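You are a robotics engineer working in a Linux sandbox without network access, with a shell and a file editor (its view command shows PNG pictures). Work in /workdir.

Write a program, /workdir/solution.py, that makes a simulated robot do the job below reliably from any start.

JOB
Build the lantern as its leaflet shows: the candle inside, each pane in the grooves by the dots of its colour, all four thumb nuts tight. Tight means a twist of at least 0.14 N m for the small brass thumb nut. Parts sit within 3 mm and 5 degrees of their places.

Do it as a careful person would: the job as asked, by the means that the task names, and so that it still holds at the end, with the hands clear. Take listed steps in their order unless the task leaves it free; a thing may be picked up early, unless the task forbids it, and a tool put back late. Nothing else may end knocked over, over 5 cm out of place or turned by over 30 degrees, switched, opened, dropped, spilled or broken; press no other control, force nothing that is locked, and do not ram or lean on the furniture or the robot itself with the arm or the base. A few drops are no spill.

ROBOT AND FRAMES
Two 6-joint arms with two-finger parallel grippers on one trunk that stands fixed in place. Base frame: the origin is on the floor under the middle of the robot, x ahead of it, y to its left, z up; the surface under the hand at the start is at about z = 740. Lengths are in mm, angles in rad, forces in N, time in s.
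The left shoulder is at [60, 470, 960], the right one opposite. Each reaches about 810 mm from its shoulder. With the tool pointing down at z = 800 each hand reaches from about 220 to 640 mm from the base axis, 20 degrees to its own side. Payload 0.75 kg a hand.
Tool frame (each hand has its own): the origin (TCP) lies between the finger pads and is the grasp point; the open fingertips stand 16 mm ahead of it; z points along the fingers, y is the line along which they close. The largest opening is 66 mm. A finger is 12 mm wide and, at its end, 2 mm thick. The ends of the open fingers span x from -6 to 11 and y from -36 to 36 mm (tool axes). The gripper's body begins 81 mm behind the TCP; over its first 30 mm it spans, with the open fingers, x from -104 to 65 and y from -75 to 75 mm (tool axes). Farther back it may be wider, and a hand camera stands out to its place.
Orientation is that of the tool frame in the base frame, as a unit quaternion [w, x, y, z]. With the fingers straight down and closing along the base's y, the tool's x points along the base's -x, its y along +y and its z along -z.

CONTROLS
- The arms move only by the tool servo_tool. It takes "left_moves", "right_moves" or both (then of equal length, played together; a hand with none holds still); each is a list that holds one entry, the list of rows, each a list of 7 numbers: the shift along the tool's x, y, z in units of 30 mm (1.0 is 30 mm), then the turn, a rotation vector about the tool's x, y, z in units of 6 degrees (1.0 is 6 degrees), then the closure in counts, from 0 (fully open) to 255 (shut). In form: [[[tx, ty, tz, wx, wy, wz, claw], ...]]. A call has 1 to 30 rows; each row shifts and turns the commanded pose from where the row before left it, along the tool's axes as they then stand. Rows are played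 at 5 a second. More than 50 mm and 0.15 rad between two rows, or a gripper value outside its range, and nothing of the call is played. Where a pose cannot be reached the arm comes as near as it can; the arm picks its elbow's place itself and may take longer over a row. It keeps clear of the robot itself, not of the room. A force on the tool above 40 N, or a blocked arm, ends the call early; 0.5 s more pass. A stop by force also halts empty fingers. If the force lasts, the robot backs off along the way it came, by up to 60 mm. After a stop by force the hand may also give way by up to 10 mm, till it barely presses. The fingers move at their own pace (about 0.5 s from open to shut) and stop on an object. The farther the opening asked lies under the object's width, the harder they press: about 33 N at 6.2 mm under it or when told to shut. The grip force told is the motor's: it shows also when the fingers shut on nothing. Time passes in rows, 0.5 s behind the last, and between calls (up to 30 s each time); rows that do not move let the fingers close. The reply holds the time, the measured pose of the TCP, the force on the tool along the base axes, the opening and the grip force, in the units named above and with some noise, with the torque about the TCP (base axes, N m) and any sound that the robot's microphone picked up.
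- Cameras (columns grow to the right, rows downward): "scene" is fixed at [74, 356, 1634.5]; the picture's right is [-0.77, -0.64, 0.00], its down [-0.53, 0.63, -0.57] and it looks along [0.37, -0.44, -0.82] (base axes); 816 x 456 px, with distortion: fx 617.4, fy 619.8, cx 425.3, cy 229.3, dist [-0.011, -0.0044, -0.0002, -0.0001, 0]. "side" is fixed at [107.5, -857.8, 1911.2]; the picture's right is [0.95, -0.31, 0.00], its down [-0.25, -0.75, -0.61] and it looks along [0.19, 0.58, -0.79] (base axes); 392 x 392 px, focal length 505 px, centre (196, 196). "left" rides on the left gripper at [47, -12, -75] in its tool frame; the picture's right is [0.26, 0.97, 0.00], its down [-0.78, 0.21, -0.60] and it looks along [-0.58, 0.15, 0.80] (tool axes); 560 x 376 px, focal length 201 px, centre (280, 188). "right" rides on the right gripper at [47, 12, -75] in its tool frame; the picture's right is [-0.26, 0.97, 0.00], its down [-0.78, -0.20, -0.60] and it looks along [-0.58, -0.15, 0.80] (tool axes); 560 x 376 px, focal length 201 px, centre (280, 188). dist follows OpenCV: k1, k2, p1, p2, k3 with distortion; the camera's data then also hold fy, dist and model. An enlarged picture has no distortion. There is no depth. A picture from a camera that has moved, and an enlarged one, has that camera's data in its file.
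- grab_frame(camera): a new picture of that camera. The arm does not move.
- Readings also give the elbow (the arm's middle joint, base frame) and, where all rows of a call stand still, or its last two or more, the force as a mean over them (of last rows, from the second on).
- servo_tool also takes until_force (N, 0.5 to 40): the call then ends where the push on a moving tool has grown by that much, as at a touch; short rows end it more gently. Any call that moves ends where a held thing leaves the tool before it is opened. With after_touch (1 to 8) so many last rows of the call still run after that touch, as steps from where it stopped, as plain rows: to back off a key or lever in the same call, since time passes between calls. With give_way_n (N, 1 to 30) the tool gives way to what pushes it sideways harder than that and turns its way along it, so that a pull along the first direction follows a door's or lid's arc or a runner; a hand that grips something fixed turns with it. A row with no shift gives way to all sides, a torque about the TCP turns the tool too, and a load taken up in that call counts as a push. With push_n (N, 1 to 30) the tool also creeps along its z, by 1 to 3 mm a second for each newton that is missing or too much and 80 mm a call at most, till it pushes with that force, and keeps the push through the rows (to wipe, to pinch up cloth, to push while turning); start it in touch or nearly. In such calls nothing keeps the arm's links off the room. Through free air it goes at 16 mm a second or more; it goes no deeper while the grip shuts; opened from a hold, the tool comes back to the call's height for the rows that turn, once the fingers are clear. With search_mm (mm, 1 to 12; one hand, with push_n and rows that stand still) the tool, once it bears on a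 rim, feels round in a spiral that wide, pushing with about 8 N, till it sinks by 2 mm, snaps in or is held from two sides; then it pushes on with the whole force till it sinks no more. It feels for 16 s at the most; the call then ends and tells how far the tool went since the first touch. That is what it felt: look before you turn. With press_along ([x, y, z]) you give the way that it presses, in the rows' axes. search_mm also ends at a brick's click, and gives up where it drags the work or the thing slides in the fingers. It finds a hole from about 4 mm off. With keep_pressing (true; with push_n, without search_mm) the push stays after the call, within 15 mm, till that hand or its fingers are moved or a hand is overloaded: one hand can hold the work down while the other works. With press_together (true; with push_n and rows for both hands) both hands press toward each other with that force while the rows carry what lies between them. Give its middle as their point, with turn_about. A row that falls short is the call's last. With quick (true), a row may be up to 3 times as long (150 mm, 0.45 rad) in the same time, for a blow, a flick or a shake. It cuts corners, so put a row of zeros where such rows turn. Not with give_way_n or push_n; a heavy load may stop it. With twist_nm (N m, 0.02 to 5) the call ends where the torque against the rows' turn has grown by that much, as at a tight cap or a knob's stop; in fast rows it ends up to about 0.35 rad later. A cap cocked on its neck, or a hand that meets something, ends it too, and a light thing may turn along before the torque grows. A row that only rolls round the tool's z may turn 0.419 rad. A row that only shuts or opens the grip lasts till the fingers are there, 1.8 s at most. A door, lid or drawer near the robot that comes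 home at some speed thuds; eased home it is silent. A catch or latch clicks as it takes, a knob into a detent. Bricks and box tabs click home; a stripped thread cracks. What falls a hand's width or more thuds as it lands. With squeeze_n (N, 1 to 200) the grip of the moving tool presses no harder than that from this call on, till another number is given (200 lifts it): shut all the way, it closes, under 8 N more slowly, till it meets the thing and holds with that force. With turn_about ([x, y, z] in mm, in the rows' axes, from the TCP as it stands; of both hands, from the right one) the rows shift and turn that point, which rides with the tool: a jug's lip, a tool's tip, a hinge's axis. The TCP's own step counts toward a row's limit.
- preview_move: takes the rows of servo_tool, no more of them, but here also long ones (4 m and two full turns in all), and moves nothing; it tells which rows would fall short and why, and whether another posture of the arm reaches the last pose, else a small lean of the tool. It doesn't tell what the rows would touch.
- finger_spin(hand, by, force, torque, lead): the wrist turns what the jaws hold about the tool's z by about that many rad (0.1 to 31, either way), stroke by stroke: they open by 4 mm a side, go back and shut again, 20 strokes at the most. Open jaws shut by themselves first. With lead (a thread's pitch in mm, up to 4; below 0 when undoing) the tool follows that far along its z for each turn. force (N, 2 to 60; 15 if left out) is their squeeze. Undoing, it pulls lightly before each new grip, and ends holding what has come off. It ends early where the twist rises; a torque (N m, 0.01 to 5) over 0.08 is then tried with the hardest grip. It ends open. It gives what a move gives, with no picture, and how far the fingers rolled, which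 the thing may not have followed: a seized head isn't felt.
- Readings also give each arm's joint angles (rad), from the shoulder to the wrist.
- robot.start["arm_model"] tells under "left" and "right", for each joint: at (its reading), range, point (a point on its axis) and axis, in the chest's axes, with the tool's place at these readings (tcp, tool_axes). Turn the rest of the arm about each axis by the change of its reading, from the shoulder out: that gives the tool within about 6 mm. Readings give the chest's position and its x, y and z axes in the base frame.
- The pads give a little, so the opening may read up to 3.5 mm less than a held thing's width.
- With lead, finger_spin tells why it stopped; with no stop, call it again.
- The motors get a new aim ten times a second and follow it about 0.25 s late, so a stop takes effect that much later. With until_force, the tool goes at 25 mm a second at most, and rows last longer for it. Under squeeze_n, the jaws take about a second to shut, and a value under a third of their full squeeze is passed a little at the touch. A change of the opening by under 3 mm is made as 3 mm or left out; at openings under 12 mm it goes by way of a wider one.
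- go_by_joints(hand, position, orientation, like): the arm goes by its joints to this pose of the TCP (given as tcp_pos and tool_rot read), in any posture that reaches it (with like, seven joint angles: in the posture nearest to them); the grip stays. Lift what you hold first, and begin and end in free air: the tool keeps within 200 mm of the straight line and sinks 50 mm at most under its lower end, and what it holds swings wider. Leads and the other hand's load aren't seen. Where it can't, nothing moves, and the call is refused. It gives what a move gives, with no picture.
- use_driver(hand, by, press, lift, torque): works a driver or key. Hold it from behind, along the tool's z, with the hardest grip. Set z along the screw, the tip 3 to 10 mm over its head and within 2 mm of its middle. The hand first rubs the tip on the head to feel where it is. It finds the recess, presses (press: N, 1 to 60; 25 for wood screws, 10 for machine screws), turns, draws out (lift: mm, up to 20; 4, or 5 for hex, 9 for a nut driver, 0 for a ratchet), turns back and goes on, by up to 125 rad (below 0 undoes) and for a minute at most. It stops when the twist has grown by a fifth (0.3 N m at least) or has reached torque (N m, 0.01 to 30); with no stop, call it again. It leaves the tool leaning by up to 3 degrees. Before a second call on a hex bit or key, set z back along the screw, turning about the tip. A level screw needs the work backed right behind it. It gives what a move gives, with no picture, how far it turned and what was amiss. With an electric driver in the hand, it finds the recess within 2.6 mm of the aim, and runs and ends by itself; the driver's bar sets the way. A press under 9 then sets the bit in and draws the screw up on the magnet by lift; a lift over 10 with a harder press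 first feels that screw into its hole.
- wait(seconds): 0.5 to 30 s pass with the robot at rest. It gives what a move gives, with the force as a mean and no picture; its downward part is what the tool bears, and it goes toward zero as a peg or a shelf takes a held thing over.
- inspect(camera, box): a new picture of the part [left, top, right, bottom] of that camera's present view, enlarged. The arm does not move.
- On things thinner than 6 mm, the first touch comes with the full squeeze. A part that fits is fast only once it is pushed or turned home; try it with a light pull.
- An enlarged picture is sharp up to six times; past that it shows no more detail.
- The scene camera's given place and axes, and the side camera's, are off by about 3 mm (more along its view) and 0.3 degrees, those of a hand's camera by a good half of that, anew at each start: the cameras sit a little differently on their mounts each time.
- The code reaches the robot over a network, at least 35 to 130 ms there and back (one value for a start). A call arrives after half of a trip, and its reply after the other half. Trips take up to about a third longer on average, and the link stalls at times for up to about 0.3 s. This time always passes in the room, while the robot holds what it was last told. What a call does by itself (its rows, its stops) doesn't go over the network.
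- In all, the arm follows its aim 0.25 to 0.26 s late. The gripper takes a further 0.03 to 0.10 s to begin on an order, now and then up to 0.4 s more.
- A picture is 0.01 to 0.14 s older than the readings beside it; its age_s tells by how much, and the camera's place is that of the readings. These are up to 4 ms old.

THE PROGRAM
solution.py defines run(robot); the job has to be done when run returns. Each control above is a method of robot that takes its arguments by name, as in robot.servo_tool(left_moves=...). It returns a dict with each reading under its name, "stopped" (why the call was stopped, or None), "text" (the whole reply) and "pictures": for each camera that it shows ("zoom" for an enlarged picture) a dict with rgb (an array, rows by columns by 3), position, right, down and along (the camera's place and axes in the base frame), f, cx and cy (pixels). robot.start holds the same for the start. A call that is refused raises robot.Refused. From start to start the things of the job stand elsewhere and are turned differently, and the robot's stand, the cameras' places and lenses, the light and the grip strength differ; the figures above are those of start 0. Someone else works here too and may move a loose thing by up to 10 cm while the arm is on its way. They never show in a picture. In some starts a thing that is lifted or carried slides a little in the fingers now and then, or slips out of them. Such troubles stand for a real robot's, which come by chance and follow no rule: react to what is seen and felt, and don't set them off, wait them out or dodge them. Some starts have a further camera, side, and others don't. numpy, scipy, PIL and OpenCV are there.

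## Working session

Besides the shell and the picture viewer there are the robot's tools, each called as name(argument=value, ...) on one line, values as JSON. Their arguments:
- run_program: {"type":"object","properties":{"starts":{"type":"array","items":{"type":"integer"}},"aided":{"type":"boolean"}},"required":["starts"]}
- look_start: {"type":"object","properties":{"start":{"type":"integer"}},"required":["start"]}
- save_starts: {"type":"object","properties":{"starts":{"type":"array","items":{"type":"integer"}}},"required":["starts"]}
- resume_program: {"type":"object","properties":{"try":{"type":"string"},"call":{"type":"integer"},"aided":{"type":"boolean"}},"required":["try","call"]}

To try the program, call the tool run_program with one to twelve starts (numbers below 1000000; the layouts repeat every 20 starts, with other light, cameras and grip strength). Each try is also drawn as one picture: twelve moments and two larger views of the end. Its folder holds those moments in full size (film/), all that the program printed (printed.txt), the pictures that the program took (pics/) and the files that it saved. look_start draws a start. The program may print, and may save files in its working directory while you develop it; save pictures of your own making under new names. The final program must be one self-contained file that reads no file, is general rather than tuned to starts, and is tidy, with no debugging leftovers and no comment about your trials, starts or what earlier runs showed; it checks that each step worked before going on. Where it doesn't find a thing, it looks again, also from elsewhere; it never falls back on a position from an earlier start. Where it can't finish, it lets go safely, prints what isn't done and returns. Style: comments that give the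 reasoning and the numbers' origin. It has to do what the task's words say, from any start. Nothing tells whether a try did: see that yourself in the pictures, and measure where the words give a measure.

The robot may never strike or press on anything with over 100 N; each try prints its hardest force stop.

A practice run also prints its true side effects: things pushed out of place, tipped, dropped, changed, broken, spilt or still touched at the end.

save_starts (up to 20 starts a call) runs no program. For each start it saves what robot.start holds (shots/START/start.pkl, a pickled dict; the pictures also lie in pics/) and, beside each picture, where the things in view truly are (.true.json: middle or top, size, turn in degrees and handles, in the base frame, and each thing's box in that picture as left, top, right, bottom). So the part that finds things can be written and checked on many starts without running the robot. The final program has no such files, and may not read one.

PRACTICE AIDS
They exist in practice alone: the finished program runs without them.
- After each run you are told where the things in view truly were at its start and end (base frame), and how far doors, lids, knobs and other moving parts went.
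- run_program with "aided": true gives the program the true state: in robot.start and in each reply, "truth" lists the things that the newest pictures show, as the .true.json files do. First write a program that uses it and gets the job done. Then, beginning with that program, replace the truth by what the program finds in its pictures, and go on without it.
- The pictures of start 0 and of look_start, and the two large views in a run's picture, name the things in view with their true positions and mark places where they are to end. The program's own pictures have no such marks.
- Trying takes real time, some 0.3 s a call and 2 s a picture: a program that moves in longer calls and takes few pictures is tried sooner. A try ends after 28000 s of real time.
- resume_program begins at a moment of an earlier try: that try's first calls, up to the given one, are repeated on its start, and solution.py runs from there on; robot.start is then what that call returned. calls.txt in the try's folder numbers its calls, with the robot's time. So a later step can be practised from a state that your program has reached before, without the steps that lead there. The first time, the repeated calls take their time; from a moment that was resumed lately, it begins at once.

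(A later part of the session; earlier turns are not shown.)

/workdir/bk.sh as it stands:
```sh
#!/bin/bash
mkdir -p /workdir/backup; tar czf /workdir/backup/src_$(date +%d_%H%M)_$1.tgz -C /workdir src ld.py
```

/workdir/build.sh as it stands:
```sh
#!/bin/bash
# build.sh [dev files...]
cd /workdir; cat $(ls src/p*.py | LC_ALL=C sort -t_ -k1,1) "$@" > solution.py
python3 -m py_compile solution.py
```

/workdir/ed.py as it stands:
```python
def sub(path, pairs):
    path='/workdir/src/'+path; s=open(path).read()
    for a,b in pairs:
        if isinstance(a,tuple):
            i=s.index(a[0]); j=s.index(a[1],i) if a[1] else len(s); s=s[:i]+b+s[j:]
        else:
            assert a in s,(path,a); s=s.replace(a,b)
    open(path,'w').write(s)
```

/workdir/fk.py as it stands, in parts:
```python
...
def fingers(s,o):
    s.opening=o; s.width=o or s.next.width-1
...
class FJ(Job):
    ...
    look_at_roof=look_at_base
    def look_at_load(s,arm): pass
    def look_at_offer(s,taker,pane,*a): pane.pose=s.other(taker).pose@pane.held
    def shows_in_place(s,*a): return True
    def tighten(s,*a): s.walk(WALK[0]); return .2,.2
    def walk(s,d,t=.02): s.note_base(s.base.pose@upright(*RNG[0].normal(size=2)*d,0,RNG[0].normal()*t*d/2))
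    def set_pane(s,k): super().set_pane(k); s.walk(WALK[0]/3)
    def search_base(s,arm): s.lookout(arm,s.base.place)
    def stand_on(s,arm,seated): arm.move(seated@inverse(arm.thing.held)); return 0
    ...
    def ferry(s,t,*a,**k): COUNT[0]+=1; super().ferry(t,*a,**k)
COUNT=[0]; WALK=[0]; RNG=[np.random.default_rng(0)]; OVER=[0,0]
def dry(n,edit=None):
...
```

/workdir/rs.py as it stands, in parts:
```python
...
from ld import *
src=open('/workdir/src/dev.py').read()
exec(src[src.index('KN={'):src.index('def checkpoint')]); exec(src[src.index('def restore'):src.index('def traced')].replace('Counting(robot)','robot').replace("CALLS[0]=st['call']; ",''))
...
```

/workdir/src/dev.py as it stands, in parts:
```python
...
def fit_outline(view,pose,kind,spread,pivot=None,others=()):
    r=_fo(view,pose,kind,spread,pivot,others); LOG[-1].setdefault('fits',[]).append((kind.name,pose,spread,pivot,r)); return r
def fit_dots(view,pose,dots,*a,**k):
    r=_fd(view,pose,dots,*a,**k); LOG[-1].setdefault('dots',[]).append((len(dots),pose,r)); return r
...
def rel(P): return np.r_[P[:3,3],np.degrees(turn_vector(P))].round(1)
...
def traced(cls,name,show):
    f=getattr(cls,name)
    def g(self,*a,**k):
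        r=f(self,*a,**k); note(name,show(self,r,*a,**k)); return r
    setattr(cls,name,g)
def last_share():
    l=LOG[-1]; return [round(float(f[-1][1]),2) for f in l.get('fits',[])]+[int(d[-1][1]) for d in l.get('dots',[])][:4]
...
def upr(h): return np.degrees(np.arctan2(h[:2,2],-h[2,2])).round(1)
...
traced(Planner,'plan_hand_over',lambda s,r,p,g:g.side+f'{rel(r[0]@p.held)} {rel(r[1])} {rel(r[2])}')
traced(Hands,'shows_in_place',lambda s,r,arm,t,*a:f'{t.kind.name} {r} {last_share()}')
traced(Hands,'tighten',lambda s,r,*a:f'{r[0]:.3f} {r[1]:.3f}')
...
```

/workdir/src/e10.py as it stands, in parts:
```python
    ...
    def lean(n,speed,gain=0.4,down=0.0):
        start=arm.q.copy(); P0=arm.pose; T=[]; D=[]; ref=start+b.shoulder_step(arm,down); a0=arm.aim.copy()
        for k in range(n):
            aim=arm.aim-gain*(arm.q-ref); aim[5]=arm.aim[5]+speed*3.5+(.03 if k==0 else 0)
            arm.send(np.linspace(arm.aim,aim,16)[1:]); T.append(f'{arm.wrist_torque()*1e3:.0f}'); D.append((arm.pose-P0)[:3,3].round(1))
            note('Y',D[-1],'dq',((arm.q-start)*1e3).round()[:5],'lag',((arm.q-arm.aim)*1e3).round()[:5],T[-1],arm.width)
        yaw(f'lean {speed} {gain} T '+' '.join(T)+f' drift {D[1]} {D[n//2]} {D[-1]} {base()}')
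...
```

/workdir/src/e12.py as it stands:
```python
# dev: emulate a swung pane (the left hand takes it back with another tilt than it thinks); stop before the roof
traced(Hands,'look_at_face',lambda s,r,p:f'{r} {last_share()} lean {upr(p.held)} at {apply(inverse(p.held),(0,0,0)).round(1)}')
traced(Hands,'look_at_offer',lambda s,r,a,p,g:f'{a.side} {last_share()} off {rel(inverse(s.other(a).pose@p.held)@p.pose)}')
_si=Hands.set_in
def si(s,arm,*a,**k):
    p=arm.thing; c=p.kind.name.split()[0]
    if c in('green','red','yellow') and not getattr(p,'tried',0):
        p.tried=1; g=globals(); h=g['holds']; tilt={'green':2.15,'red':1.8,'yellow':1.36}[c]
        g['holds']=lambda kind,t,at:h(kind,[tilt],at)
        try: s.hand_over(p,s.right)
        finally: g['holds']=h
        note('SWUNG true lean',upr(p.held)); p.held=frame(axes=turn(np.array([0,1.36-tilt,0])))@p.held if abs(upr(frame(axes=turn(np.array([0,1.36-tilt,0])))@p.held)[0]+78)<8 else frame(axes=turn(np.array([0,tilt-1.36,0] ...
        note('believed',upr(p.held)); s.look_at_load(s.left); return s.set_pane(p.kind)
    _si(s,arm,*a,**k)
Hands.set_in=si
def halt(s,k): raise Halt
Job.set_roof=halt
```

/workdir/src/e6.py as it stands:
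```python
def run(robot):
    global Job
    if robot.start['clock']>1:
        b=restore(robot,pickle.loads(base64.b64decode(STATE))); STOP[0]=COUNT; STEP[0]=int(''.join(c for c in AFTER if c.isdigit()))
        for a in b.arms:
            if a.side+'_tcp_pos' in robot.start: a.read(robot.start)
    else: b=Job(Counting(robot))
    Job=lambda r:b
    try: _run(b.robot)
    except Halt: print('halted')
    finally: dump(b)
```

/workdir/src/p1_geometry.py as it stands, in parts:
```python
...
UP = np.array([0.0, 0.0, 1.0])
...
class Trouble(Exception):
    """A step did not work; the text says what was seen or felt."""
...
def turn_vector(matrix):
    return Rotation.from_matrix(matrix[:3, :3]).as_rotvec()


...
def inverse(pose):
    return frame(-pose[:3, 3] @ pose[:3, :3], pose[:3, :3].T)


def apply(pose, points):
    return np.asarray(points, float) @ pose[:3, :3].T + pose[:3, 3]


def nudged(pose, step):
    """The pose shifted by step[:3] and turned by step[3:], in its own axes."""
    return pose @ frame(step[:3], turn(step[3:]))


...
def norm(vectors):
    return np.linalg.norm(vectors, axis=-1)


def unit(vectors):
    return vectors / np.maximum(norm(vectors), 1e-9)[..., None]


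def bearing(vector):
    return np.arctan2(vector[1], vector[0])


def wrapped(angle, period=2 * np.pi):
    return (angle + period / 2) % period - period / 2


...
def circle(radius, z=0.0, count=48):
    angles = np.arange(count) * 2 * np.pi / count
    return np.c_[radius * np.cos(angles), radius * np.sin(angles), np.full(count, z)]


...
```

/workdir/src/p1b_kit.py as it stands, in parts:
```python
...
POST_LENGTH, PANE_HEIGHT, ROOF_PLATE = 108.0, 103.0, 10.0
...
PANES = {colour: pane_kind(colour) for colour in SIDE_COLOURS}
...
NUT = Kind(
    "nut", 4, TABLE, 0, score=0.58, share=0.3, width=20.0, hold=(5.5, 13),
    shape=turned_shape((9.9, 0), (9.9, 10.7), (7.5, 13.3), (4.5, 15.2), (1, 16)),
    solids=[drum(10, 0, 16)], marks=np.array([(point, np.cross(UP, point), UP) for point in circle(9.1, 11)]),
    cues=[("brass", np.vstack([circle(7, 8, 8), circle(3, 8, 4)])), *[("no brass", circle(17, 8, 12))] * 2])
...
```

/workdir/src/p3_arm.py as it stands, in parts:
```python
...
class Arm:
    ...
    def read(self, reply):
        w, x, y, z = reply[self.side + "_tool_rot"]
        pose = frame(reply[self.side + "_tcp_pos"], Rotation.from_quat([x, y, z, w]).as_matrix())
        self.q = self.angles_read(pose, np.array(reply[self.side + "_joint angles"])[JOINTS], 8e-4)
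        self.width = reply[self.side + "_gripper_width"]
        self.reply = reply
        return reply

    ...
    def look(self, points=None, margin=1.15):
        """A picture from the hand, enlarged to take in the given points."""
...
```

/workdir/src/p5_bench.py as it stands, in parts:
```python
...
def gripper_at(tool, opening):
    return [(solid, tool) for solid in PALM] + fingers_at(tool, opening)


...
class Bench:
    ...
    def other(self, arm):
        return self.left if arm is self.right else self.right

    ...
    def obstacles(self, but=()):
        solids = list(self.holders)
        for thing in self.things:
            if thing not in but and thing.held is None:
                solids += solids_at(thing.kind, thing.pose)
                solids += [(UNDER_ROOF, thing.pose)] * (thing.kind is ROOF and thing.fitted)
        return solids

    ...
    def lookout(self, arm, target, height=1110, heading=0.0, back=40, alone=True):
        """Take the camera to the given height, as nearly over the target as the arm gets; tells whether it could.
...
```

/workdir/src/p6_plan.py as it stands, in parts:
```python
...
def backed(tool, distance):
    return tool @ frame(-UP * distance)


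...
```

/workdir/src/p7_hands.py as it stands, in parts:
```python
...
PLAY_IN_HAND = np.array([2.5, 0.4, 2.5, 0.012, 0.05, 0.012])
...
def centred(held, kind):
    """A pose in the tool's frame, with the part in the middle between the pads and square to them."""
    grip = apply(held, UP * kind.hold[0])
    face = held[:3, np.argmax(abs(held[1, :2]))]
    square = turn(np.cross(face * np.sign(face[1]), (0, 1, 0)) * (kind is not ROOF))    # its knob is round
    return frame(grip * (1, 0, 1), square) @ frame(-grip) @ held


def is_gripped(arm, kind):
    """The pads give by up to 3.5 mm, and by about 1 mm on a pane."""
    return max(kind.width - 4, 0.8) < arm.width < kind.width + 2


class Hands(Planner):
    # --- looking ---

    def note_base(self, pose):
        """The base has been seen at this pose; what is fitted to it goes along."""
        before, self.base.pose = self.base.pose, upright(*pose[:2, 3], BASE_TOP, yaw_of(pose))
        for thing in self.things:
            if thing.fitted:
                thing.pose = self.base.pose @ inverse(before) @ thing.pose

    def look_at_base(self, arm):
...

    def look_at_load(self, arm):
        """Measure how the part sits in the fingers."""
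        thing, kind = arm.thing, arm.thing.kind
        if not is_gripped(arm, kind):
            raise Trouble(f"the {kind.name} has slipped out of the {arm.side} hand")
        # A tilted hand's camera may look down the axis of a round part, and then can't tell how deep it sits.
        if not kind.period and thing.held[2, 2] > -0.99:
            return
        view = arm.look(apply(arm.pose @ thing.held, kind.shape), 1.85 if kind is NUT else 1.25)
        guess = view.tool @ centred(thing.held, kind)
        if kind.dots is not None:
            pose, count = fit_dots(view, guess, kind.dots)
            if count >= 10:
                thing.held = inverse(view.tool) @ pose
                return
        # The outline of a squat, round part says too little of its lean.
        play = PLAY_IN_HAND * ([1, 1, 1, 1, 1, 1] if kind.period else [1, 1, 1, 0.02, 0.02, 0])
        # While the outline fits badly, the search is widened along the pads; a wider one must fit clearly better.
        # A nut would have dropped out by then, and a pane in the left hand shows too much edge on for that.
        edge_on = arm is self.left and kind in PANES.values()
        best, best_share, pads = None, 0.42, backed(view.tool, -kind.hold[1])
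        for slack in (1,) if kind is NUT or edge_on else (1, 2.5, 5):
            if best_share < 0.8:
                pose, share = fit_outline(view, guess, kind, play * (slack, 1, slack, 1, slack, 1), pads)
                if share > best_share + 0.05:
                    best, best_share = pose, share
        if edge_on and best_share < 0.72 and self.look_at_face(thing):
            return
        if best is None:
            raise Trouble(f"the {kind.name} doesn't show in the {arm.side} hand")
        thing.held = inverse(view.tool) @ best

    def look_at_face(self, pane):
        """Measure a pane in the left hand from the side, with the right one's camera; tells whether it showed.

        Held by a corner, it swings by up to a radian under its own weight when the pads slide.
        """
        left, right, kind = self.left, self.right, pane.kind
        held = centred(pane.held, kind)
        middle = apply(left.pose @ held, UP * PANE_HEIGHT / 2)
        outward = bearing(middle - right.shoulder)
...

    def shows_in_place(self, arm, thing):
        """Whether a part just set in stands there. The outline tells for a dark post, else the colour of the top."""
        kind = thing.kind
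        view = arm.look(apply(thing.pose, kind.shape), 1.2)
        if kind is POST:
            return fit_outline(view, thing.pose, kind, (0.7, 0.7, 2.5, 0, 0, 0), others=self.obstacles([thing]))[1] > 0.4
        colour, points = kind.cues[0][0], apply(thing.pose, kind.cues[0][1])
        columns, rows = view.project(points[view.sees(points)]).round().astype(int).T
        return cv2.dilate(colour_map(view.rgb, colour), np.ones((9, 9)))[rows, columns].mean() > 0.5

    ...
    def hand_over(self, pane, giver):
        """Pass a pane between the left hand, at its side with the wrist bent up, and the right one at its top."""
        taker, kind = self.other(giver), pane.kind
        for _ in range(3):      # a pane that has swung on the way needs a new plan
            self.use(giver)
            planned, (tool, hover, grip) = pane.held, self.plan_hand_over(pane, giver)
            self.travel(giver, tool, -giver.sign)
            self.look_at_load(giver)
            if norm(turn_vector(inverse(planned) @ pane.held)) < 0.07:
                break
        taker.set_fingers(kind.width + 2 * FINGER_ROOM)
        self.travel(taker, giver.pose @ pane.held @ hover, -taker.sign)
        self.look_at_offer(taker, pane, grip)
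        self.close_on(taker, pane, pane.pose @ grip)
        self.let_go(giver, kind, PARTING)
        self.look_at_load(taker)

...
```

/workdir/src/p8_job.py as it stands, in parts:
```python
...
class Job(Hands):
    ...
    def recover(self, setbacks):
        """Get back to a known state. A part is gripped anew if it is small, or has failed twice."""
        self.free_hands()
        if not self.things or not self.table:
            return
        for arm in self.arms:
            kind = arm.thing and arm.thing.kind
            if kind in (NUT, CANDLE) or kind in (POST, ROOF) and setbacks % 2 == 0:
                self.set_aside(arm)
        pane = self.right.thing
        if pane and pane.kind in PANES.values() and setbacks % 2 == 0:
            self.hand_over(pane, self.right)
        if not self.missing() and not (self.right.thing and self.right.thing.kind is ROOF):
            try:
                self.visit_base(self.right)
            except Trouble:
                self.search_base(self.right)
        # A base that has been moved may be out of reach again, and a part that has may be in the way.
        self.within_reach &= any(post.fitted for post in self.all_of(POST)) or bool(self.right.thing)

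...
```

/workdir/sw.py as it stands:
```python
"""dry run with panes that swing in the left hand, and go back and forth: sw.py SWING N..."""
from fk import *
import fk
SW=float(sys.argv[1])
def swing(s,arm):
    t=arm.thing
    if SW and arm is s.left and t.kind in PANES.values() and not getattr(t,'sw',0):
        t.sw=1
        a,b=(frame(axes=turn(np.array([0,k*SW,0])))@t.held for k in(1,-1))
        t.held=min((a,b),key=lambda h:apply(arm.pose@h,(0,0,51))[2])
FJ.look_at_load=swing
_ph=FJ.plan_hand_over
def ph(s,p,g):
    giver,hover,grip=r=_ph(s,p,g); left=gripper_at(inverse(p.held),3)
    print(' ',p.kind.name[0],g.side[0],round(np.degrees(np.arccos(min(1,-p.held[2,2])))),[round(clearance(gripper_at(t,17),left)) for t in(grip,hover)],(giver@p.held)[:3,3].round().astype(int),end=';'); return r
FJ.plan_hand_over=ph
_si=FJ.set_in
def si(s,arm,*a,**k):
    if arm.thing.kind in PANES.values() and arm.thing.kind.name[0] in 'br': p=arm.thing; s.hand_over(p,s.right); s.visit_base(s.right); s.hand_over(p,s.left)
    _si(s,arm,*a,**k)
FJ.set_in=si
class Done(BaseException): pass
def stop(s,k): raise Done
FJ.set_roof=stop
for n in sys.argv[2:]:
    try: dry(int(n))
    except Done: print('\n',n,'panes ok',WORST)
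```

```bash
cd /workdir && cat > /tmp/e.py <<'E'
import sys; sys.path.insert(0,'/workdir')
from ed import sub
sub('p7_hands.py',[
(("    def look_at_load(self, arm):","    def shows_in_place"),
'''    def look_at_load(self, arm):
        """Measure how the part sits in the fingers."""
        thing, kind = arm.thing, arm.thing.kind
        check_grip(arm)
        # A tilted hand's camera may look down the axis of a round part, and then can't tell how deep it sits.
        if not kind.period and thing.held[2, 2] > -0.99:
            return
        view = arm.look(apply(arm.pose @ thing.held, kind.shape), 1.85 if kind is NUT else 1.25)
        guess = view.tool @ centred(thing.held, kind)
        if kind.dots is not None:
            pose, count = fit_dots(view, guess, kind.dots)
            if count >= 10:
                thing.held = inverse(view.tool) @ pose
                return
        # The outline of a squat, round part says too little of its lean.
        play = PLAY_IN_HAND * ([1, 1, 1, 1, 1, 1] if kind.period else [1, 1, 1, 0.02, 0.02, 0])
        best, best_share, pads = None, 0.42, backed(view.tool, -kind.hold[1])
        # Of a pane held by its side the camera sees too little to measure by; but a poor fit shows that it has swung.
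        if kind in PANES.values() and arm is self.left:
            if fit_outline(view, guess, kind, play, pads)[1] < 0.72:
                self.look_at_face(arm)
            return
        # While the outline fits badly, the search is widened along the pads; a nut would have dropped out by then.
        # A wider search must fit clearly better.
        for slack in (1,) if kind is NUT else (1, 2.5, 5):
            if best_share < 0.8:
                pose, share = fit_outline(view, guess, kind, play * (slack, 1, slack, 1, slack, 1), pads)
                if share > best_share + 0.05:
                    best, best_share = pose, share
        if best is None:
            raise Trouble(f"the {kind.name} doesn't show in the {arm.side} hand")
        thing.held = inverse(view.tool) @ best

    def look_at_face(self, arm):
        """Measure a held pane from the side, with the other hand's camera. If that shows nothing, nothing changes.

        Held by a corner, a pane swings by up to a radian under its own weight when the pads slide.
        """
        check_grip(arm)
        pane, kind, viewer = arm.thing, arm.thing.kind, self.other(arm)
        middle = apply(arm.pose @ pane.held, UP * PANE_HEIGHT / 2)
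        outward = bearing(middle - viewer.shoulder)
        heading = outward + 0.8 * wrapped(bearing(arm.pose[:3, 1]) - outward, np.pi)
        if not self.lookout(viewer, middle, middle[2] + 140, heading, back=220, alone=False):
            return
        view = viewer.look(middle + circle(100, 0, 4) @ arm.pose[:3, [0, 2, 1]].T, 1.05)
        others = gripper_at(arm.pose, arm.width) + self.obstacles()
        guesses = (nudged(arm.pose, (0, 0, 0, 0, swing, 0)) @ pane.held for swing in np.arange(-3, 4) * 0.3)
        pose, share = max((fit_outline(view, guess, kind, (12, 1.5, 12, 0.012, 0.15, 0.012), arm.pose, others)
                           for guess in guesses), key=lambda fit: fit[1])
        if share > 0.65:
            pane.held = centred(inverse(arm.pose) @ pose, kind)

    def look_at_offer(self, taker, pane, grip):
        """Measure, edge on, where the other hand holds a pane sideways; the two arms agree within about 2 mm."""
        giver = self.other(taker)
        guess = giver.pose @ pane.held
        view = taker.look(apply(guess, pane.kind.shape), 1.3)
        pane.pose, share = fit_outline(view, guess, pane.kind, (0.7, 2, 0.7, 0.008, 0.005, 0.015),
                                       guess @ grip, gripper_at(giver.pose, giver.width))
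        if share < 0.4:
            raise Trouble(f"the {taker.side} hand doesn't see the {pane.kind.name} held out to it")

'''),
('''            self.look_at_load(giver)
            if norm(turn_vector(inverse(planned) @ pane.held)) < 0.07:
''','''            self.look_at_face(giver)
            change = inverse(planned) @ pane.held
            if norm(turn_vector(change)) < 0.07 and norm(change[:3, 3]) < 10:
'''),
('''

class Hands(Planner):''','''

def check_grip(arm):
    if not is_gripped(arm, arm.thing.kind):
        raise Trouble(f"the {arm.thing.kind.name} has slipped out of the {arm.side} hand")


class Hands(Planner):'''),
])
sub('p8_job.py',[
('''        """Get back to a known state. A part is gripped anew if it is small, or has failed twice."""
''','''        """Get back to a known state. A held part is gripped anew; a post or the roof only when it has failed twice."""
'''),
("if pane and pane.kind in PANES.values() and setbacks % 2 == 0:","if pane and pane.kind in PANES.values() and setbacks % 2:"),
])
E
python3 /tmp/e.py
python3 - <<'E'
s=open('/workdir/src/e12.py').read()
s=s.replace("traced(Hands,'look_at_face',lambda s,r,p:f'{r} {last_share()} lean {upr(p.held)} at {apply(inverse(p.held),(0,0,0)).round(1)}')\n","")
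s=s.replace("traced(Hands,'look_at_offer',lambda s,r,a,p,g:f'{a.side} {last_share()} off {rel(inverse(s.other(a).pose@p.held)@p.pose)}')\n","")
open('/workdir/src/e12.py','w').write(s)
d=open('/workdir/src/dev.py').read()
d=d.replace("traced(Hands,'shows_in_place'","""traced(Hands,'look_at_face',lambda s,r,a:f'{a.side} {max(last_share(),default=0)} lean {upr(a.thing.held)} at {apply(inverse(a.thing.held),(0,0,0)).round(1)}')
traced(Hands,'look_at_offer',lambda s,r,a,p,g:f'{a.side} {last_share()} off {rel(inverse(s.other(a).pose@p.held)@p.pose)}')
traced(Hands,'shows_in_place'""")
open('/workdir/src/dev.py','w').write(d)
f=open('/workdir/fk.py').read()
f=f.replace("    def look_at_load(s,arm): pass\n","""    def look_at_load(s,arm): pass
    def look_at_face(s,arm):
        v=s.other(arm); middle=apply(arm.pose@arm.thing.held,UP*51); outward=bearing(middle-v.shoulder)
        heading=outward+0.8*wrapped(bearing(arm.pose[:3,1])-outward,np.pi)
        ok=s.lookout(v,middle,middle[2]+140,heading,back=220,alone=False); eye=(v.pose@v.mount)[:3,3]
        FACE.append((v.side[0],ok,round(norm(eye-middle)),round(np.degrees(np.arccos(abs(unit(eye-middle)@arm.pose[:3,1]))))))
""").replace("COUNT=[0];","FACE=[]; COUNT=[0];")
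open('/workdir/fk.py','w').write(f)
w=open('/workdir/sw.py').read()
w=w.replace("FJ.plan_hand_over=ph\n","").replace("print('\\n',n,'panes ok',WORST)","print(n,'panes ok',WORST,sorted(set(FACE)),flush=True); FACE.clear()")
open('/workdir/sw.py','w').write(w)
E
(timeout 560 python3 sw.py 0 0 1 2 3 4 5 6 7 8 9 > /tmp/a.txt 2>&1 &) ; timeout 560 python3 sw.py 0 10 11 12 13 14 15 16 17 18 19 > /tmp/b.txt 2>&1; sleep 15; cat /tmp/a.txt /tmp/b.txt
```

```text
0 panes ok {} [('l', True, 261, 35), ('l', True, 261, 36), ('r', True, 261, 33), ('r', True, 261, 34)]
1 panes ok {} [('l', True, 263, 53), ('r', True, 261, 45), ('r', True, 261, 46)]
2 panes ok {} [('l', True, 261, 35), ('r', True, 261, 33), ('r', True, 261, 34)]
3 panes ok {'yellow pane': (2, 'r', [333.0, -142.0, 855.0])} [('l', True, 261, 34), ('l', True, 263, 53), ('r', True, 261, 33), ('r', True, 261, 46)]
4 panes ok {} [('l', True, 263, 53), ('r', True, 261, 46)]
5 panes ok {} [('l', True, 263, 53), ('r', True, 261, 46)]
6 panes ok {} [('l', True, 261, 35), ('l', True, 261, 36), ('r', True, 261, 33), ('r', True, 261, 34)]
7 panes ok {} [('l', True, 263, 53), ('r', True, 261, 33), ('r', True, 261, 46)]
8 panes ok {} [('l', True, 263, 53), ('r', True, 261, 46)]
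9 panes ok {} [('l', True, 263, 53), ('r', True, 261, 46)]
10 panes ok {} [('l', True, 263, 53), ('r', True, 261, 33), ('r', True, 261, 45), ('r', True, 261, 46)]
11 panes ok {} [('l', True, 261, 36), ('r', True, 261, 33)]
12 panes ok {} [('l', True, 263, 53), ('r', True, 261, 33), ('r', True, 261, 45), ('r', True, 261, 46)]
13 panes ok {} [('l', True, 263, 53), ('r', True, 261, 46)]
14 panes ok {} [('l', True, 263, 53), ('r', True, 261, 46)]
15 panes ok {'tow': (3, 'l', [255.0, 123.0, 760.0]), 'yellow pane': (2, 'r', [277.0, -1.0, 855.0])} [('l', True, 260, 28), ('r', True, 261, 33), ('r', True, 261, 45), ('r', True, 261, 46)]
16 panes ok {} [('l', True, 261, 39), ('l', True, 293, 65), ('r', True, 261, 32), ('r', True, 261, 33)]
17 panes ok {} [('l', True, 263, 53), ('r', True, 261, 33), ('r', True, 261, 46)]
18 panes ok {} [('l', True, 260, 49), ('r', True, 261, 32), ('r', True, 261, 45)]
19 panes ok {} [('l', True, 263, 53), ('r', True, 261, 46)]
```

```bash
cd /workdir && sed -i '/^def halt/d; /^Job.set_roof=halt/d' src/e12.py && cat src/e12.py | head -3 && ./build.sh src/dev.py src/e6.py src/e12.py && ./bk.sh ctx11_b
```

```text
# dev: emulate a swung pane (the left hand takes it back with another tilt than it thinks); stop before the roof
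_si=Hands.set_in
def si(s,arm,*a,**k):
```

run_program(starts=[36,52,48,51,55,57,58,59], aided=true)

```text
start 36: the program ran to its end; ended at 2136 s after 1274 calls; force stops 0; side effects: none; picture: runs/041_start36/film.png
truly, at the start (base frame, mm): weighted lantern base middle [476.0, -162.0, 812.0], turned -94.0 degrees; grooved post middle [597.0, -267.0, 800.0], turned -90.0 degrees; grooved post middle [597.0, -319.0, 800.0], turned -90.0 degrees; grooved post middle [597.0, -371.0, 800.0], turned -90.0 degrees; grooved post middle [597.0, -423.0, 800.0], turned -90.0 degrees; red pane middle [538.0, 69.0, 798.0], turned 8.0 degrees; yellow pane middle [531.0, 118.0, 798.0], turned 8.0 degrees; blue pane middle [553.0, -30.0, 798.0], turned 8.0 degrees; green pane middle [546.0, 19.0, 798.0], turned 8.0 degrees; battery candle middle [411.0, 26.0, 761.0], turned -134.0 degrees; lantern roof middle [459.0, -516.0, 759.0], turned -10.0 degrees; small brass thumb nut middle [525.0, -344.0, 748.0], turned 104.0 degrees; small brass thumb nut middle [422.0, -331.0, 748.0], turned 15.0 degrees; small brass thumb nut middle [585.0, -165.0, 748.0], turned 73.0 degrees; small brass thumb nut middle [465.0, -288.0, 748.0], turned 127.0 degrees; small teal petal middle [384.0, 589.0, 745.0], turned -92.0 degrees
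truly, at the end (base frame, mm): weighted lantern base middle [439.0, -192.0, 812.0], turned -94.0 degrees; grooved post middle [390.0, -236.0, 812.0], turned -94.0 degrees; grooved post middle [396.0, -142.0, 812.0], turned 177.0 degrees; grooved post middle [483.0, -242.0, 812.0], turned 176.0 degrees; grooved post middle [489.0, -148.0, 812.0], turned 180.0 degrees; red pane middle [393.0, -188.0, 814.0], turned 86.0 degrees; yellow pane middle [437.0, -238.0, 814.0], turned 177.0 degrees; blue pane middle [486.0, -195.0, 814.0], turned 86.0 degrees; green pane middle [443.0, -145.0, 814.0], turned -4.0 degrees; battery candle middle [440.0, -191.0, 779.0], turned -25.0 degrees; lantern roof middle [438.0, -192.0, 885.0], turned -4.0 degrees; small brass thumb nut middle [395.0, -142.0, 884.0], turned 121.0 degrees; small brass thumb nut middle [489.0, -148.0, 884.0], turned 56.0 degrees; small brass thumb nut middle [389.0, -236.0, 884.0], turned -120.0 degrees; small brass thumb nut middle [483.0, -242.0, 884.0], turned 40.0 degrees; red rosette middle [465.0, 405.0, 745.0], turned -90.0 degrees
A nut was twisted with 0.20 N m, and has settled to an estimated 0.23 N m.
A nut was twisted with 0.23 N m, and has settled to an estimated 0.26 N m.
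A nut was twisted with 0.16 N m, and has settled to an estimated 0.18 N m.
A nut was twisted with 0.17 N m, and has settled to an estimated 0.21 N m.
The lantern is built.

start 52: the program ran to its end; ended at 2564 s after 1528 calls; force stops 0; side effects: none; picture: runs/041_start52/film.png
truly, at the start (base frame, mm): weighted lantern base middle [462.0, -113.0, 812.0], turned 84.0 degrees; grooved post middle [500.0, -266.0, 800.0], turned -92.0 degrees; grooved post middle [498.0, -318.0, 800.0], turned -92.0 degrees; grooved post middle [496.0, -370.0, 800.0], turned -92.0 degrees; grooved post middle [494.0, -422.0, 800.0], turned -92.0 degrees; red pane middle [414.0, 187.0, 798.0], turned -7.0 degrees; yellow pane middle [420.0, 236.0, 798.0], turned -7.0 degrees; blue pane middle [401.0, 87.0, 798.0], turned -7.0 degrees; green pane middle [407.0, 137.0, 798.0], turned -7.0 degrees; battery candle middle [326.0, -45.0, 761.0], turned -59.0 degrees; lantern roof middle [368.0, -395.0, 759.0], turned -93.0 degrees; small brass thumb nut middle [340.0, -147.0, 748.0], turned 99.0 degrees; small brass thumb nut middle [277.0, -218.0, 748.0], turned 121.0 degrees; small brass thumb nut middle [393.0, -223.0, 748.0], turned 81.0 degrees; small brass thumb nut middle [313.0, -280.0, 748.0], turned -44.0 degrees; pane holder middle [410.0, 162.0, 753.0], turned -97.0 degrees
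truly, at the end (base frame, mm): weighted lantern base middle [385.0, -148.0, 812.0], turned 55.0 degrees; grooved post middle [320.0, -160.0, 812.0], turned -35.0 degrees; grooved post middle [397.0, -214.0, 812.0], turned -125.0 degrees; grooved post middle [373.0, -83.0, 812.0], turned -126.0 degrees; grooved post middle [451.0, -137.0, 812.0], turned -125.0 degrees; red pane middle [424.0, -175.0, 814.0], turned -125.0 degrees; yellow pane middle [411.0, -110.0, 814.0], turned -35.0 degrees; blue pane middle [347.0, -122.0, 814.0], turned 56.0 degrees; green pane middle [359.0, -187.0, 814.0], turned 145.0 degrees; battery candle middle [386.0, -148.0, 779.0], turned -48.0 degrees; lantern roof middle [385.0, -148.0, 885.0], turned -125.0 degrees; small brass thumb nut middle [397.0, -214.0, 884.0], turned -81.0 degrees; small brass thumb nut middle [320.0, -160.0, 884.0], turned -48.0 degrees; small brass thumb nut middle [374.0, -83.0, 884.0], turned 38.0 degrees; small brass thumb nut middle [451.0, -137.0, 884.0], turned 29.0 degrees; large brass thumb nut middle [280.0, 455.0, 749.0], turned 90.0 degrees
A nut was twisted with 0.11 N m, and has settled to an estimated 0.18 N m.
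Trouble: the right arm's move ended early: stopped in row 7 (right hand): the held thing left the tool; the commanded pose is now the measured one
A nut was twisted with 0.13 N m, and has settled to an estimated 0.18 N m.
A nut was twisted with 0.13 N m, and has settled to an estimated 0.19 N m.
A nut was twisted with 0.13 N m, and has settled to an estimated 0.18 N m.
The lantern is built.

start 48: the program ran to its end; ended at 2730 s after 1654 calls; force stops 0; side effects: none; picture: runs/041_start48/film.png
truly, at the start (base frame, mm): weighted lantern base middle [484.0, 17.0, 812.0], turned -95.0 degrees; grooved post middle [537.0, -232.0, 800.0], turned -85.0 degrees; grooved post middle [541.0, -284.0, 800.0], turned -85.0 degrees; grooved post middle [545.0, -336.0, 800.0], turned -85.0 degrees; grooved post middle [550.0, -388.0, 800.0], turned -85.0 degrees; red pane middle [501.0, 271.0, 798.0], turned -16.0 degrees; yellow pane middle [515.0, 319.0, 798.0], turned -16.0 degrees; blue pane middle [472.0, 175.0, 798.0], turned -16.0 degrees; green pane middle [486.0, 223.0, 798.0], turned -16.0 degrees; battery candle middle [358.0, -15.0, 761.0], turned -57.0 degrees; lantern roof middle [414.0, -301.0, 759.0], turned -87.0 degrees; small brass thumb nut middle [393.0, -116.0, 748.0], turned -72.0 degrees; small brass thumb nut middle [395.0, -178.0, 748.0], turned 89.0 degrees; small brass thumb nut middle [467.0, -119.0, 748.0], turned -17.0 degrees; small brass thumb nut middle [555.0, -161.0, 748.0], turned 105.0 degrees; post holder middle [543.0, -310.0, 753.0], turned -85.0 degrees
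truly, at the end (base frame, mm): weighted lantern base middle [383.0, -141.0, 812.0], turned -103.0 degrees; grooved post middle [327.0, -176.0, 812.0], turned -13.0 degrees; grooved post middle [418.0, -197.0, 812.0], turned 167.0 degrees; grooved post middle [348.0, -84.0, 812.0], turned -103.0 degrees; grooved post middle [439.0, -105.0, 812.0], turned -103.0 degrees; red pane middle [338.0, -130.0, 814.0], turned 77.0 degrees; yellow pane middle [372.0, -186.0, 814.0], turned 167.0 degrees; blue pane middle [428.0, -151.0, 814.0], turned -103.0 degrees; green pane middle [393.0, -95.0, 814.0], turned -13.0 degrees; battery candle middle [383.0, -140.0, 779.0], turned -116.0 degrees; lantern roof middle [383.0, -140.0, 885.0], turned -103.0 degrees; small brass thumb nut middle [439.0, -106.0, 884.0], turned -36.0 degrees; small brass thumb nut middle [64.0, -158.0, 54.0], turned 99.0 degrees; small brass thumb nut middle [348.0, -85.0, 884.0], turned 40.0 degrees; small brass thumb nut middle [418.0, -197.0, 884.0], turned -67.0 degrees; large brass thumb nut middle [327.0, 571.0, 749.0], turned 90.0 degrees
Trouble: the right arm's move ended early: stopped in row 8 (right hand): the held thing left the tool; the commanded pose is now the measured one
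A nut was twisted with 0.13 N m, and has settled to an estimated 0.18 N m.
Trouble: the right arm's move ended early: stopped in row 7 (right hand): the held thing left the tool; the commanded pose is now the measured one
A nut was twisted with 0.12 N m, and has settled to an estimated 0.18 N m.
A nut was twisted with 0.12 N m, and has settled to an estimated 0.18 N m.
Trouble: the fingers shut to 24 mm on the nut
Trouble: the fingers shut to 24 mm on the nut
Trouble: the fingers shut to 24 mm on the nut
Trouble: the fingers shut to 24 mm on the nut
Trouble: the fingers shut to 24 mm on the nut
Trouble: the fingers shut to 24 mm on the nut
Trouble: the fingers shut to 24 mm on the nut
Not done: nut.

start 51: the program ran to its end; ended at 2804 s after 1722 calls; force stops 0; side effects: none; picture: runs/041_start51/film.png
truly, at the start (base frame, mm): weighted lantern base middle [444.0, -164.0, 812.0], turned 170.0 degrees; grooved post middle [485.0, -372.0, 800.0], turned -87.0 degrees; grooved post middle [488.0, -424.0, 800.0], turned -87.0 degrees; grooved post middle [491.0, -476.0, 800.0], turned -87.0 degrees; grooved post middle [494.0, -528.0, 800.0], turned -87.0 degrees; red pane middle [435.0, 121.0, 798.0], turned 16.0 degrees; yellow pane middle [422.0, 169.0, 798.0], turned 16.0 degrees; blue pane middle [462.0, 25.0, 798.0], turned 16.0 degrees; green pane middle [448.0, 73.0, 798.0], turned 16.0 degrees; battery candle middle [314.0, -27.0, 761.0], turned 140.0 degrees; lantern roof middle [332.0, -504.0, 759.0], turned -85.0 degrees; small brass thumb nut middle [316.0, -188.0, 748.0], turned -57.0 degrees; small brass thumb nut middle [297.0, -398.0, 748.0], turned 132.0 degrees; small brass thumb nut middle [372.0, -271.0,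 748.0], turned -33.0 degrees; small brass thumb nut middle [484.0, -287.0, 748.0], turned 120.0 degrees; pane holder middle [442.0, 97.0, 753.0], turned -74.0 degrees
truly, at the end (base frame, mm): weighted lantern base middle [438.0, -168.0, 812.0], turned 166.0 degrees; grooved post middle [472.0, -224.0, 812.0], turned -13.0 degrees; grooved post middle [495.0, -133.0, 812.0], turned -104.0 degrees; grooved post middle [404.0, -110.0, 812.0], turned -103.0 degrees; grooved post middle [381.0, -202.0, 812.0], turned -13.0 degrees; red pane middle [449.0, -122.0, 814.0], turned -14.0 degrees; yellow pane middle [392.0, -157.0, 814.0], turned 76.0 degrees; blue pane middle [426.0, -212.0, 814.0], turned 166.0 degrees; green pane middle [484.0, -179.0, 814.0], turned -104.0 degrees; battery candle middle [438.0, -168.0, 779.0], turned 145.0 degrees; lantern roof middle [438.0, -167.0, 885.0], turned -14.0 degrees; small brass thumb nut middle [404.0, -111.0, 884.0], turned 161.0 degrees; small brass thumb nut middle [495.0, -133.0, 884.0], turned 106.0 degrees; small brass thumb nut middle [381.0, -202.0, 884.0], turned 110.0 degrees; small brass thumb nut middle [473.0, -224.0, 884.0], turned 73.0 degrees; red rosette middle [365.0, 405.0, 745.0], turned -90.0 degrees
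A nut was twisted with 0.12 N m, and has settled to an estimated 0.18 N m.
A nut was twisted with 0.15 N m, and has settled to an estimated 0.18 N m.
A nut was twisted with 0.11 N m, and has settled to an estimated 0.18 N m.
A nut was twisted with 0.13 N m, and has settled to an estimated 0.19 N m.
The lantern is built.

start 55: the program ran to its end; ended at 2376 s after 1480 calls; force stops 0; side effects: none; picture: runs/041_start55/film.png
truly, at the start (base frame, mm): weighted lantern base middle [358.0, 54.0, 812.0], turned 96.0 degrees; grooved post middle [436.0, -88.0, 800.0], turned -95.0 degrees; grooved post middle [431.0, -140.0, 800.0], turned -95.0 degrees; grooved post middle [426.0, -192.0, 800.0], turned -95.0 degrees; grooved post middle [421.0, -244.0, 800.0], turned -95.0 degrees; red pane middle [409.0, 285.0, 798.0], turned 4.0 degrees; yellow pane middle [405.0, 335.0, 798.0], turned 4.0 degrees; blue pane middle [415.0, 185.0, 798.0], turned 4.0 degrees; green pane middle [412.0, 235.0, 798.0], turned 4.0 degrees; battery candle middle [272.0, 169.0, 761.0], turned -111.0 degrees; lantern roof middle [293.0, -267.0, 759.0], turned 13.0 degrees; small brass thumb nut middle [247.0, 57.0, 748.0], turned 174.0 degrees; small brass thumb nut middle [271.0, -54.0, 748.0], turned -123.0 degrees; small brass thumb nut middle [327.0, -78.0, 748.0], turned 106.0 degrees; small brass thumb nut middle [319.0, -134.0, 748.0], turned 167.0 degrees; pane holder middle [410.0, 260.0, 753.0], turned -86.0 degrees
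truly, at the end (base frame, mm): weighted lantern base middle [281.0, -64.0, 812.0], turned 93.0 degrees; grooved post middle [237.0, -113.0, 812.0], turned -87.0 degrees; grooved post middle [330.0, -108.0, 812.0], turned -178.0 degrees; grooved post middle [232.0, -19.0, 812.0], turned -86.0 degrees; grooved post middle [325.0, -14.0, 812.0], turned -87.0 degrees; red pane middle [328.0, -61.0, 814.0], turned -87.0 degrees; yellow pane middle [278.0, -17.0, 814.0], turned 3.0 degrees; blue pane middle [234.0, -67.0, 814.0], turned 92.0 degrees; green pane middle [283.0, -110.0, 814.0], turned -177.0 degrees; battery candle middle [281.0, -63.0, 779.0], turned -128.0 degrees; lantern roof middle [281.0, -64.0, 885.0], turned 3.0 degrees; small brass thumb nut middle [325.0, -14.0, 884.0], turned -112.0 degrees; small brass thumb nut middle [231.0, -20.0, 884.0], turned -141.0 degrees; small brass thumb nut middle [331.0, -108.0, 884.0], turned -177.0 degrees; small brass thumb nut middle [237.0, -113.0, 884.0], turned 72.0 degrees; large brass thumb nut middle [230.0, 605.0, 749.0], turned 90.0 degrees
A nut was twisted with 0.20 N m, and has settled to an estimated 0.23 N m.
A nut was twisted with 0.21 N m, and has settled to an estimated 0.24 N m.
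A nut was twisted with 0.18 N m, and has settled to an estimated 0.20 N m.
A nut was twisted with 0.18 N m, and has settled to an estimated 0.20 N m.
The lantern is built.

start 57: the program ran to its end; ended at 2390 s after 1478 calls; force stops 0; side effects: none; picture: runs/041_start57/film.png
truly, at the start (base frame, mm): weighted lantern base middle [512.0, -11.0, 812.0], turned -92.0 degrees; grooved post middle [515.0, -217.0, 800.0], turned -83.0 degrees; grooved post middle [522.0, -269.0, 800.0], turned -83.0 degrees; grooved post middle [528.0, -321.0, 800.0], turned -83.0 degrees; grooved post middle [534.0, -372.0, 800.0], turned -83.0 degrees; red pane middle [499.0, 230.0, 798.0], turned 11.0 degrees; yellow pane middle [489.0, 279.0, 798.0], turned 11.0 degrees; blue pane middle [518.0, 131.0, 798.0], turned 11.0 degrees; green pane middle [508.0, 181.0, 798.0], turned 11.0 degrees; battery candle middle [369.0, 154.0, 761.0], turned 80.0 degrees; lantern roof middle [385.0, -315.0, 759.0], turned 15.0 degrees; small brass thumb nut middle [406.0, -16.0, 748.0], turned 3.0 degrees; small brass thumb nut middle [401.0, -197.0, 748.0], turned -151.0 degrees; small brass thumb nut middle [530.0, -125.0, 748.0], turned 127.0 degrees; small brass thumb nut middle [387.0, -114.0, 748.0], turned 84.0 degrees; post holder middle [525.0, -295.0, 753.0], turned -83.0 degrees
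truly, at the end (base frame, mm): weighted lantern base middle [383.0, -124.0, 812.0], turned -106.0 degrees; grooved post middle [325.0, -156.0, 812.0], turned -16.0 degrees; grooved post middle [415.0, -182.0, 812.0], turned -107.0 degrees; grooved post middle [351.0, -66.0, 812.0], turned -106.0 degrees; grooved post middle [441.0, -92.0, 812.0], turned -103.0 degrees; red pane middle [339.0, -111.0, 814.0], turned 74.0 degrees; yellow pane middle [370.0, -168.0, 814.0], turned 164.0 degrees; blue pane middle [428.0, -136.0, 814.0], turned -106.0 degrees; green pane middle [396.0, -78.0, 814.0], turned -16.0 degrees; battery candle middle [383.0, -123.0, 779.0], turned 86.0 degrees; lantern roof middle [383.0, -123.0, 885.0], turned 74.0 degrees; small brass thumb nut middle [441.0, -92.0, 884.0], turned 162.0 degrees; small brass thumb nut middle [415.0, -182.0, 884.0], turned 149.0 degrees; small brass thumb nut middle [325.0, -156.0, 884.0], turned -36.0 degrees; small brass thumb nut middle [350.0, -66.0, 884.0], turned -80.0 degrees; pane holder middle [503.0, 205.0, 753.0], turned -79.0 degrees
Trouble: the nut isn't at [ 524. -121.] any more
Trouble: the post stands 2 mm too high
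A nut was twisted with 0.15 N m, and has settled to an estimated 0.19 N m.
Trouble: the right arm's move ended early: stopped in row 5 (right hand): the held thing left the tool; the commanded pose is now the measured one
A nut was twisted with 0.17 N m, and has settled to an estimated 0.20 N m.
A nut was twisted with 0.19 N m, and has settled to an estimated 0.22 N m.
A nut was twisted with 0.16 N m, and has settled to an estimated 0.19 N m.
The lantern is built.

start 58: the program ran to its end; ended at 2428 s after 1462 calls; force stops 0; side effects: none; picture: runs/041_start58/film.png
truly, at the start (base frame, mm): weighted lantern base middle [440.0, 32.0, 812.0], turned -90.0 degrees; grooved post middle [501.0, -191.0, 800.0], turned -93.0 degrees; grooved post middle [499.0, -243.0, 800.0], turned -93.0 degrees; grooved post middle [496.0, -295.0, 800.0], turned -93.0 degrees; grooved post middle [494.0, -347.0, 800.0], turned -93.0 degrees; red pane middle [469.0, 269.0, 798.0], turned -6.0 degrees; yellow pane middle [474.0, 319.0, 798.0], turned -6.0 degrees; blue pane middle [459.0, 170.0, 798.0], turned -6.0 degrees; green pane middle [464.0, 219.0, 798.0], turned -6.0 degrees; battery candle middle [319.0, 121.0, 761.0], turned 97.0 degrees; lantern roof middle [346.0, -300.0, 759.0], turned -160.0 degrees; small brass thumb nut middle [364.0, -79.0, 748.0], turned 13.0 degrees; small brass thumb nut middle [334.0, -181.0, 748.0], turned 83.0 degrees; small brass thumb nut middle [481.0, -91.0, 748.0], turned -176.0 degrees; small brass thumb nut middle [294.0, -71.0, 748.0], turned -118.0 degrees; pane holder middle [467.0, 244.0, 753.0], turned -96.0 degrees
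truly, at the end (base frame, mm): weighted lantern base middle [333.0, -94.0, 812.0], turned -97.0 degrees; grooved post middle [281.0, -135.0, 812.0], turned -5.0 degrees; grooved post middle [374.0, -146.0, 812.0], turned -97.0 degrees; grooved post middle [385.0, -53.0, 812.0], turned -95.0 degrees; red pane middle [286.0, -87.0, 814.0], turned 83.0 degrees; yellow pane middle [327.0, -140.0, 814.0], turned 173.0 degrees; blue pane middle [379.0, -99.0, 814.0], turned -97.0 degrees; green pane middle [338.0, -47.0, 814.0], turned -7.0 degrees; battery candle middle [332.0, -94.0, 779.0], turned -156.0 degrees; lantern roof middle [332.0, -94.0, 885.0], turned -97.0 degrees; small brass thumb nut middle [385.0, -53.0, 884.0], turned 75.0 degrees; small brass thumb nut middle [281.0, -135.0, 884.0], turned 101.0 degrees; small brass thumb nut middle [374.0, -146.0, 884.0], turned -24.0 degrees; small brass thumb nut middle [292.0, -42.0, 884.0], turned 17.0 degrees; large brass thumb nut middle [280.0, 555.0, 749.0], turned 90.0 degrees; red rosette middle [365.0, 555.0, 745.0], turned -90.0 degrees
A nut was twisted with 0.19 N m, and has settled to an estimated 0.22 N m.
A nut was twisted with 0.15 N m, and has settled to an estimated 0.19 N m.
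Trouble: the nut isn't at [367.  71.] any more
A nut was twisted with 0.20 N m, and has settled to an estimated 0.23 N m.
A nut was twisted with 0.17 N m, and has settled to an estimated 0.20 N m.
The lantern is built.

start 59: the program ran to its end; ended at 3212 s after 1943 calls; force stops 0; side effects: none; picture: runs/041_start59/film.png
truly, at the start (base frame, mm): weighted lantern base middle [383.0, 38.0, 812.0], turned -29.0 degrees; grooved post middle [495.0, -187.0, 800.0], turned -90.0 degrees; grooved post middle [495.0, -239.0, 800.0], turned -90.0 degrees; grooved post middle [495.0, -291.0, 800.0], turned -90.0 degrees; grooved post middle [495.0, -343.0, 800.0], turned -90.0 degrees; red pane middle [421.0, 298.0, 798.0], turned 12.0 degrees; yellow pane middle [410.0, 347.0, 798.0], turned 12.0 degrees; blue pane middle [442.0, 201.0, 798.0], turned 12.0 degrees; green pane middle [431.0, 249.0, 798.0], turned 12.0 degrees; battery candle middle [295.0, 209.0, 761.0], turned -165.0 degrees; lantern roof middle [379.0, -335.0, 759.0], turned -87.0 degrees; small brass thumb nut middle [326.0, -131.0, 748.0], turned 74.0 degrees; small brass thumb nut middle [335.0, -199.0, 748.0], turned 154.0 degrees; small brass thumb nut middle [407.0, -78.0, 748.0], turned -166.0 degrees; small brass thumb nut middle [435.0, -182.0, 748.0], turned -41.0 degrees; pane holder middle [426.0, 274.0, 753.0], turned -78.0 degrees
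truly, at the end (base frame, mm): weighted lantern base middle [376.0, -101.0, 812.0], turned -61.0 degrees; grooved post middle [357.0, -164.0, 812.0], turned -62.0 degrees; grooved post middle [311.0, -82.0, 812.0], turned -150.0 degrees; grooved post middle [439.0, -118.0, 812.0], turned -151.0 degrees; grooved post middle [393.0, -37.0, 812.0], turned -148.0 degrees; red pane middle [335.0, -122.0, 814.0], turned 119.0 degrees; yellow pane middle [398.0, -141.0, 814.0], turned 29.0 degrees; blue pane middle [417.0, -77.0, 814.0], turned -61.0 degrees; green pane middle [352.0, -60.0, 814.0], turned 29.0 degrees; battery candle middle [375.0, -100.0, 779.0], turned 179.0 degrees; lantern roof middle [375.0, -101.0, 885.0], turned -61.0 degrees; small brass thumb nut middle [357.0, -165.0, 884.0], turned 88.0 degrees; small brass thumb nut middle [394.0, -37.0, 884.0], turned 22.0 degrees; small brass thumb nut middle [440.0, -119.0, 884.0], turned -45.0 degrees; small brass thumb nut middle [312.0, -82.0, 884.0], turned 1.0 degrees; large brass thumb nut middle [280.0, 555.0, 749.0], turned 90.0 degrees
A nut was twisted with 0.11 N m, and has settled to an estimated 0.18 N m.
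A nut was twisted with 0.12 N m, and has settled to an estimated 0.18 N m.
A nut was twisted with 0.09 N m, and has settled to an estimated 0.17 N m.
A nut was twisted with 0.11 N m, and has settled to an estimated 0.18 N m.
The lantern is built.
```

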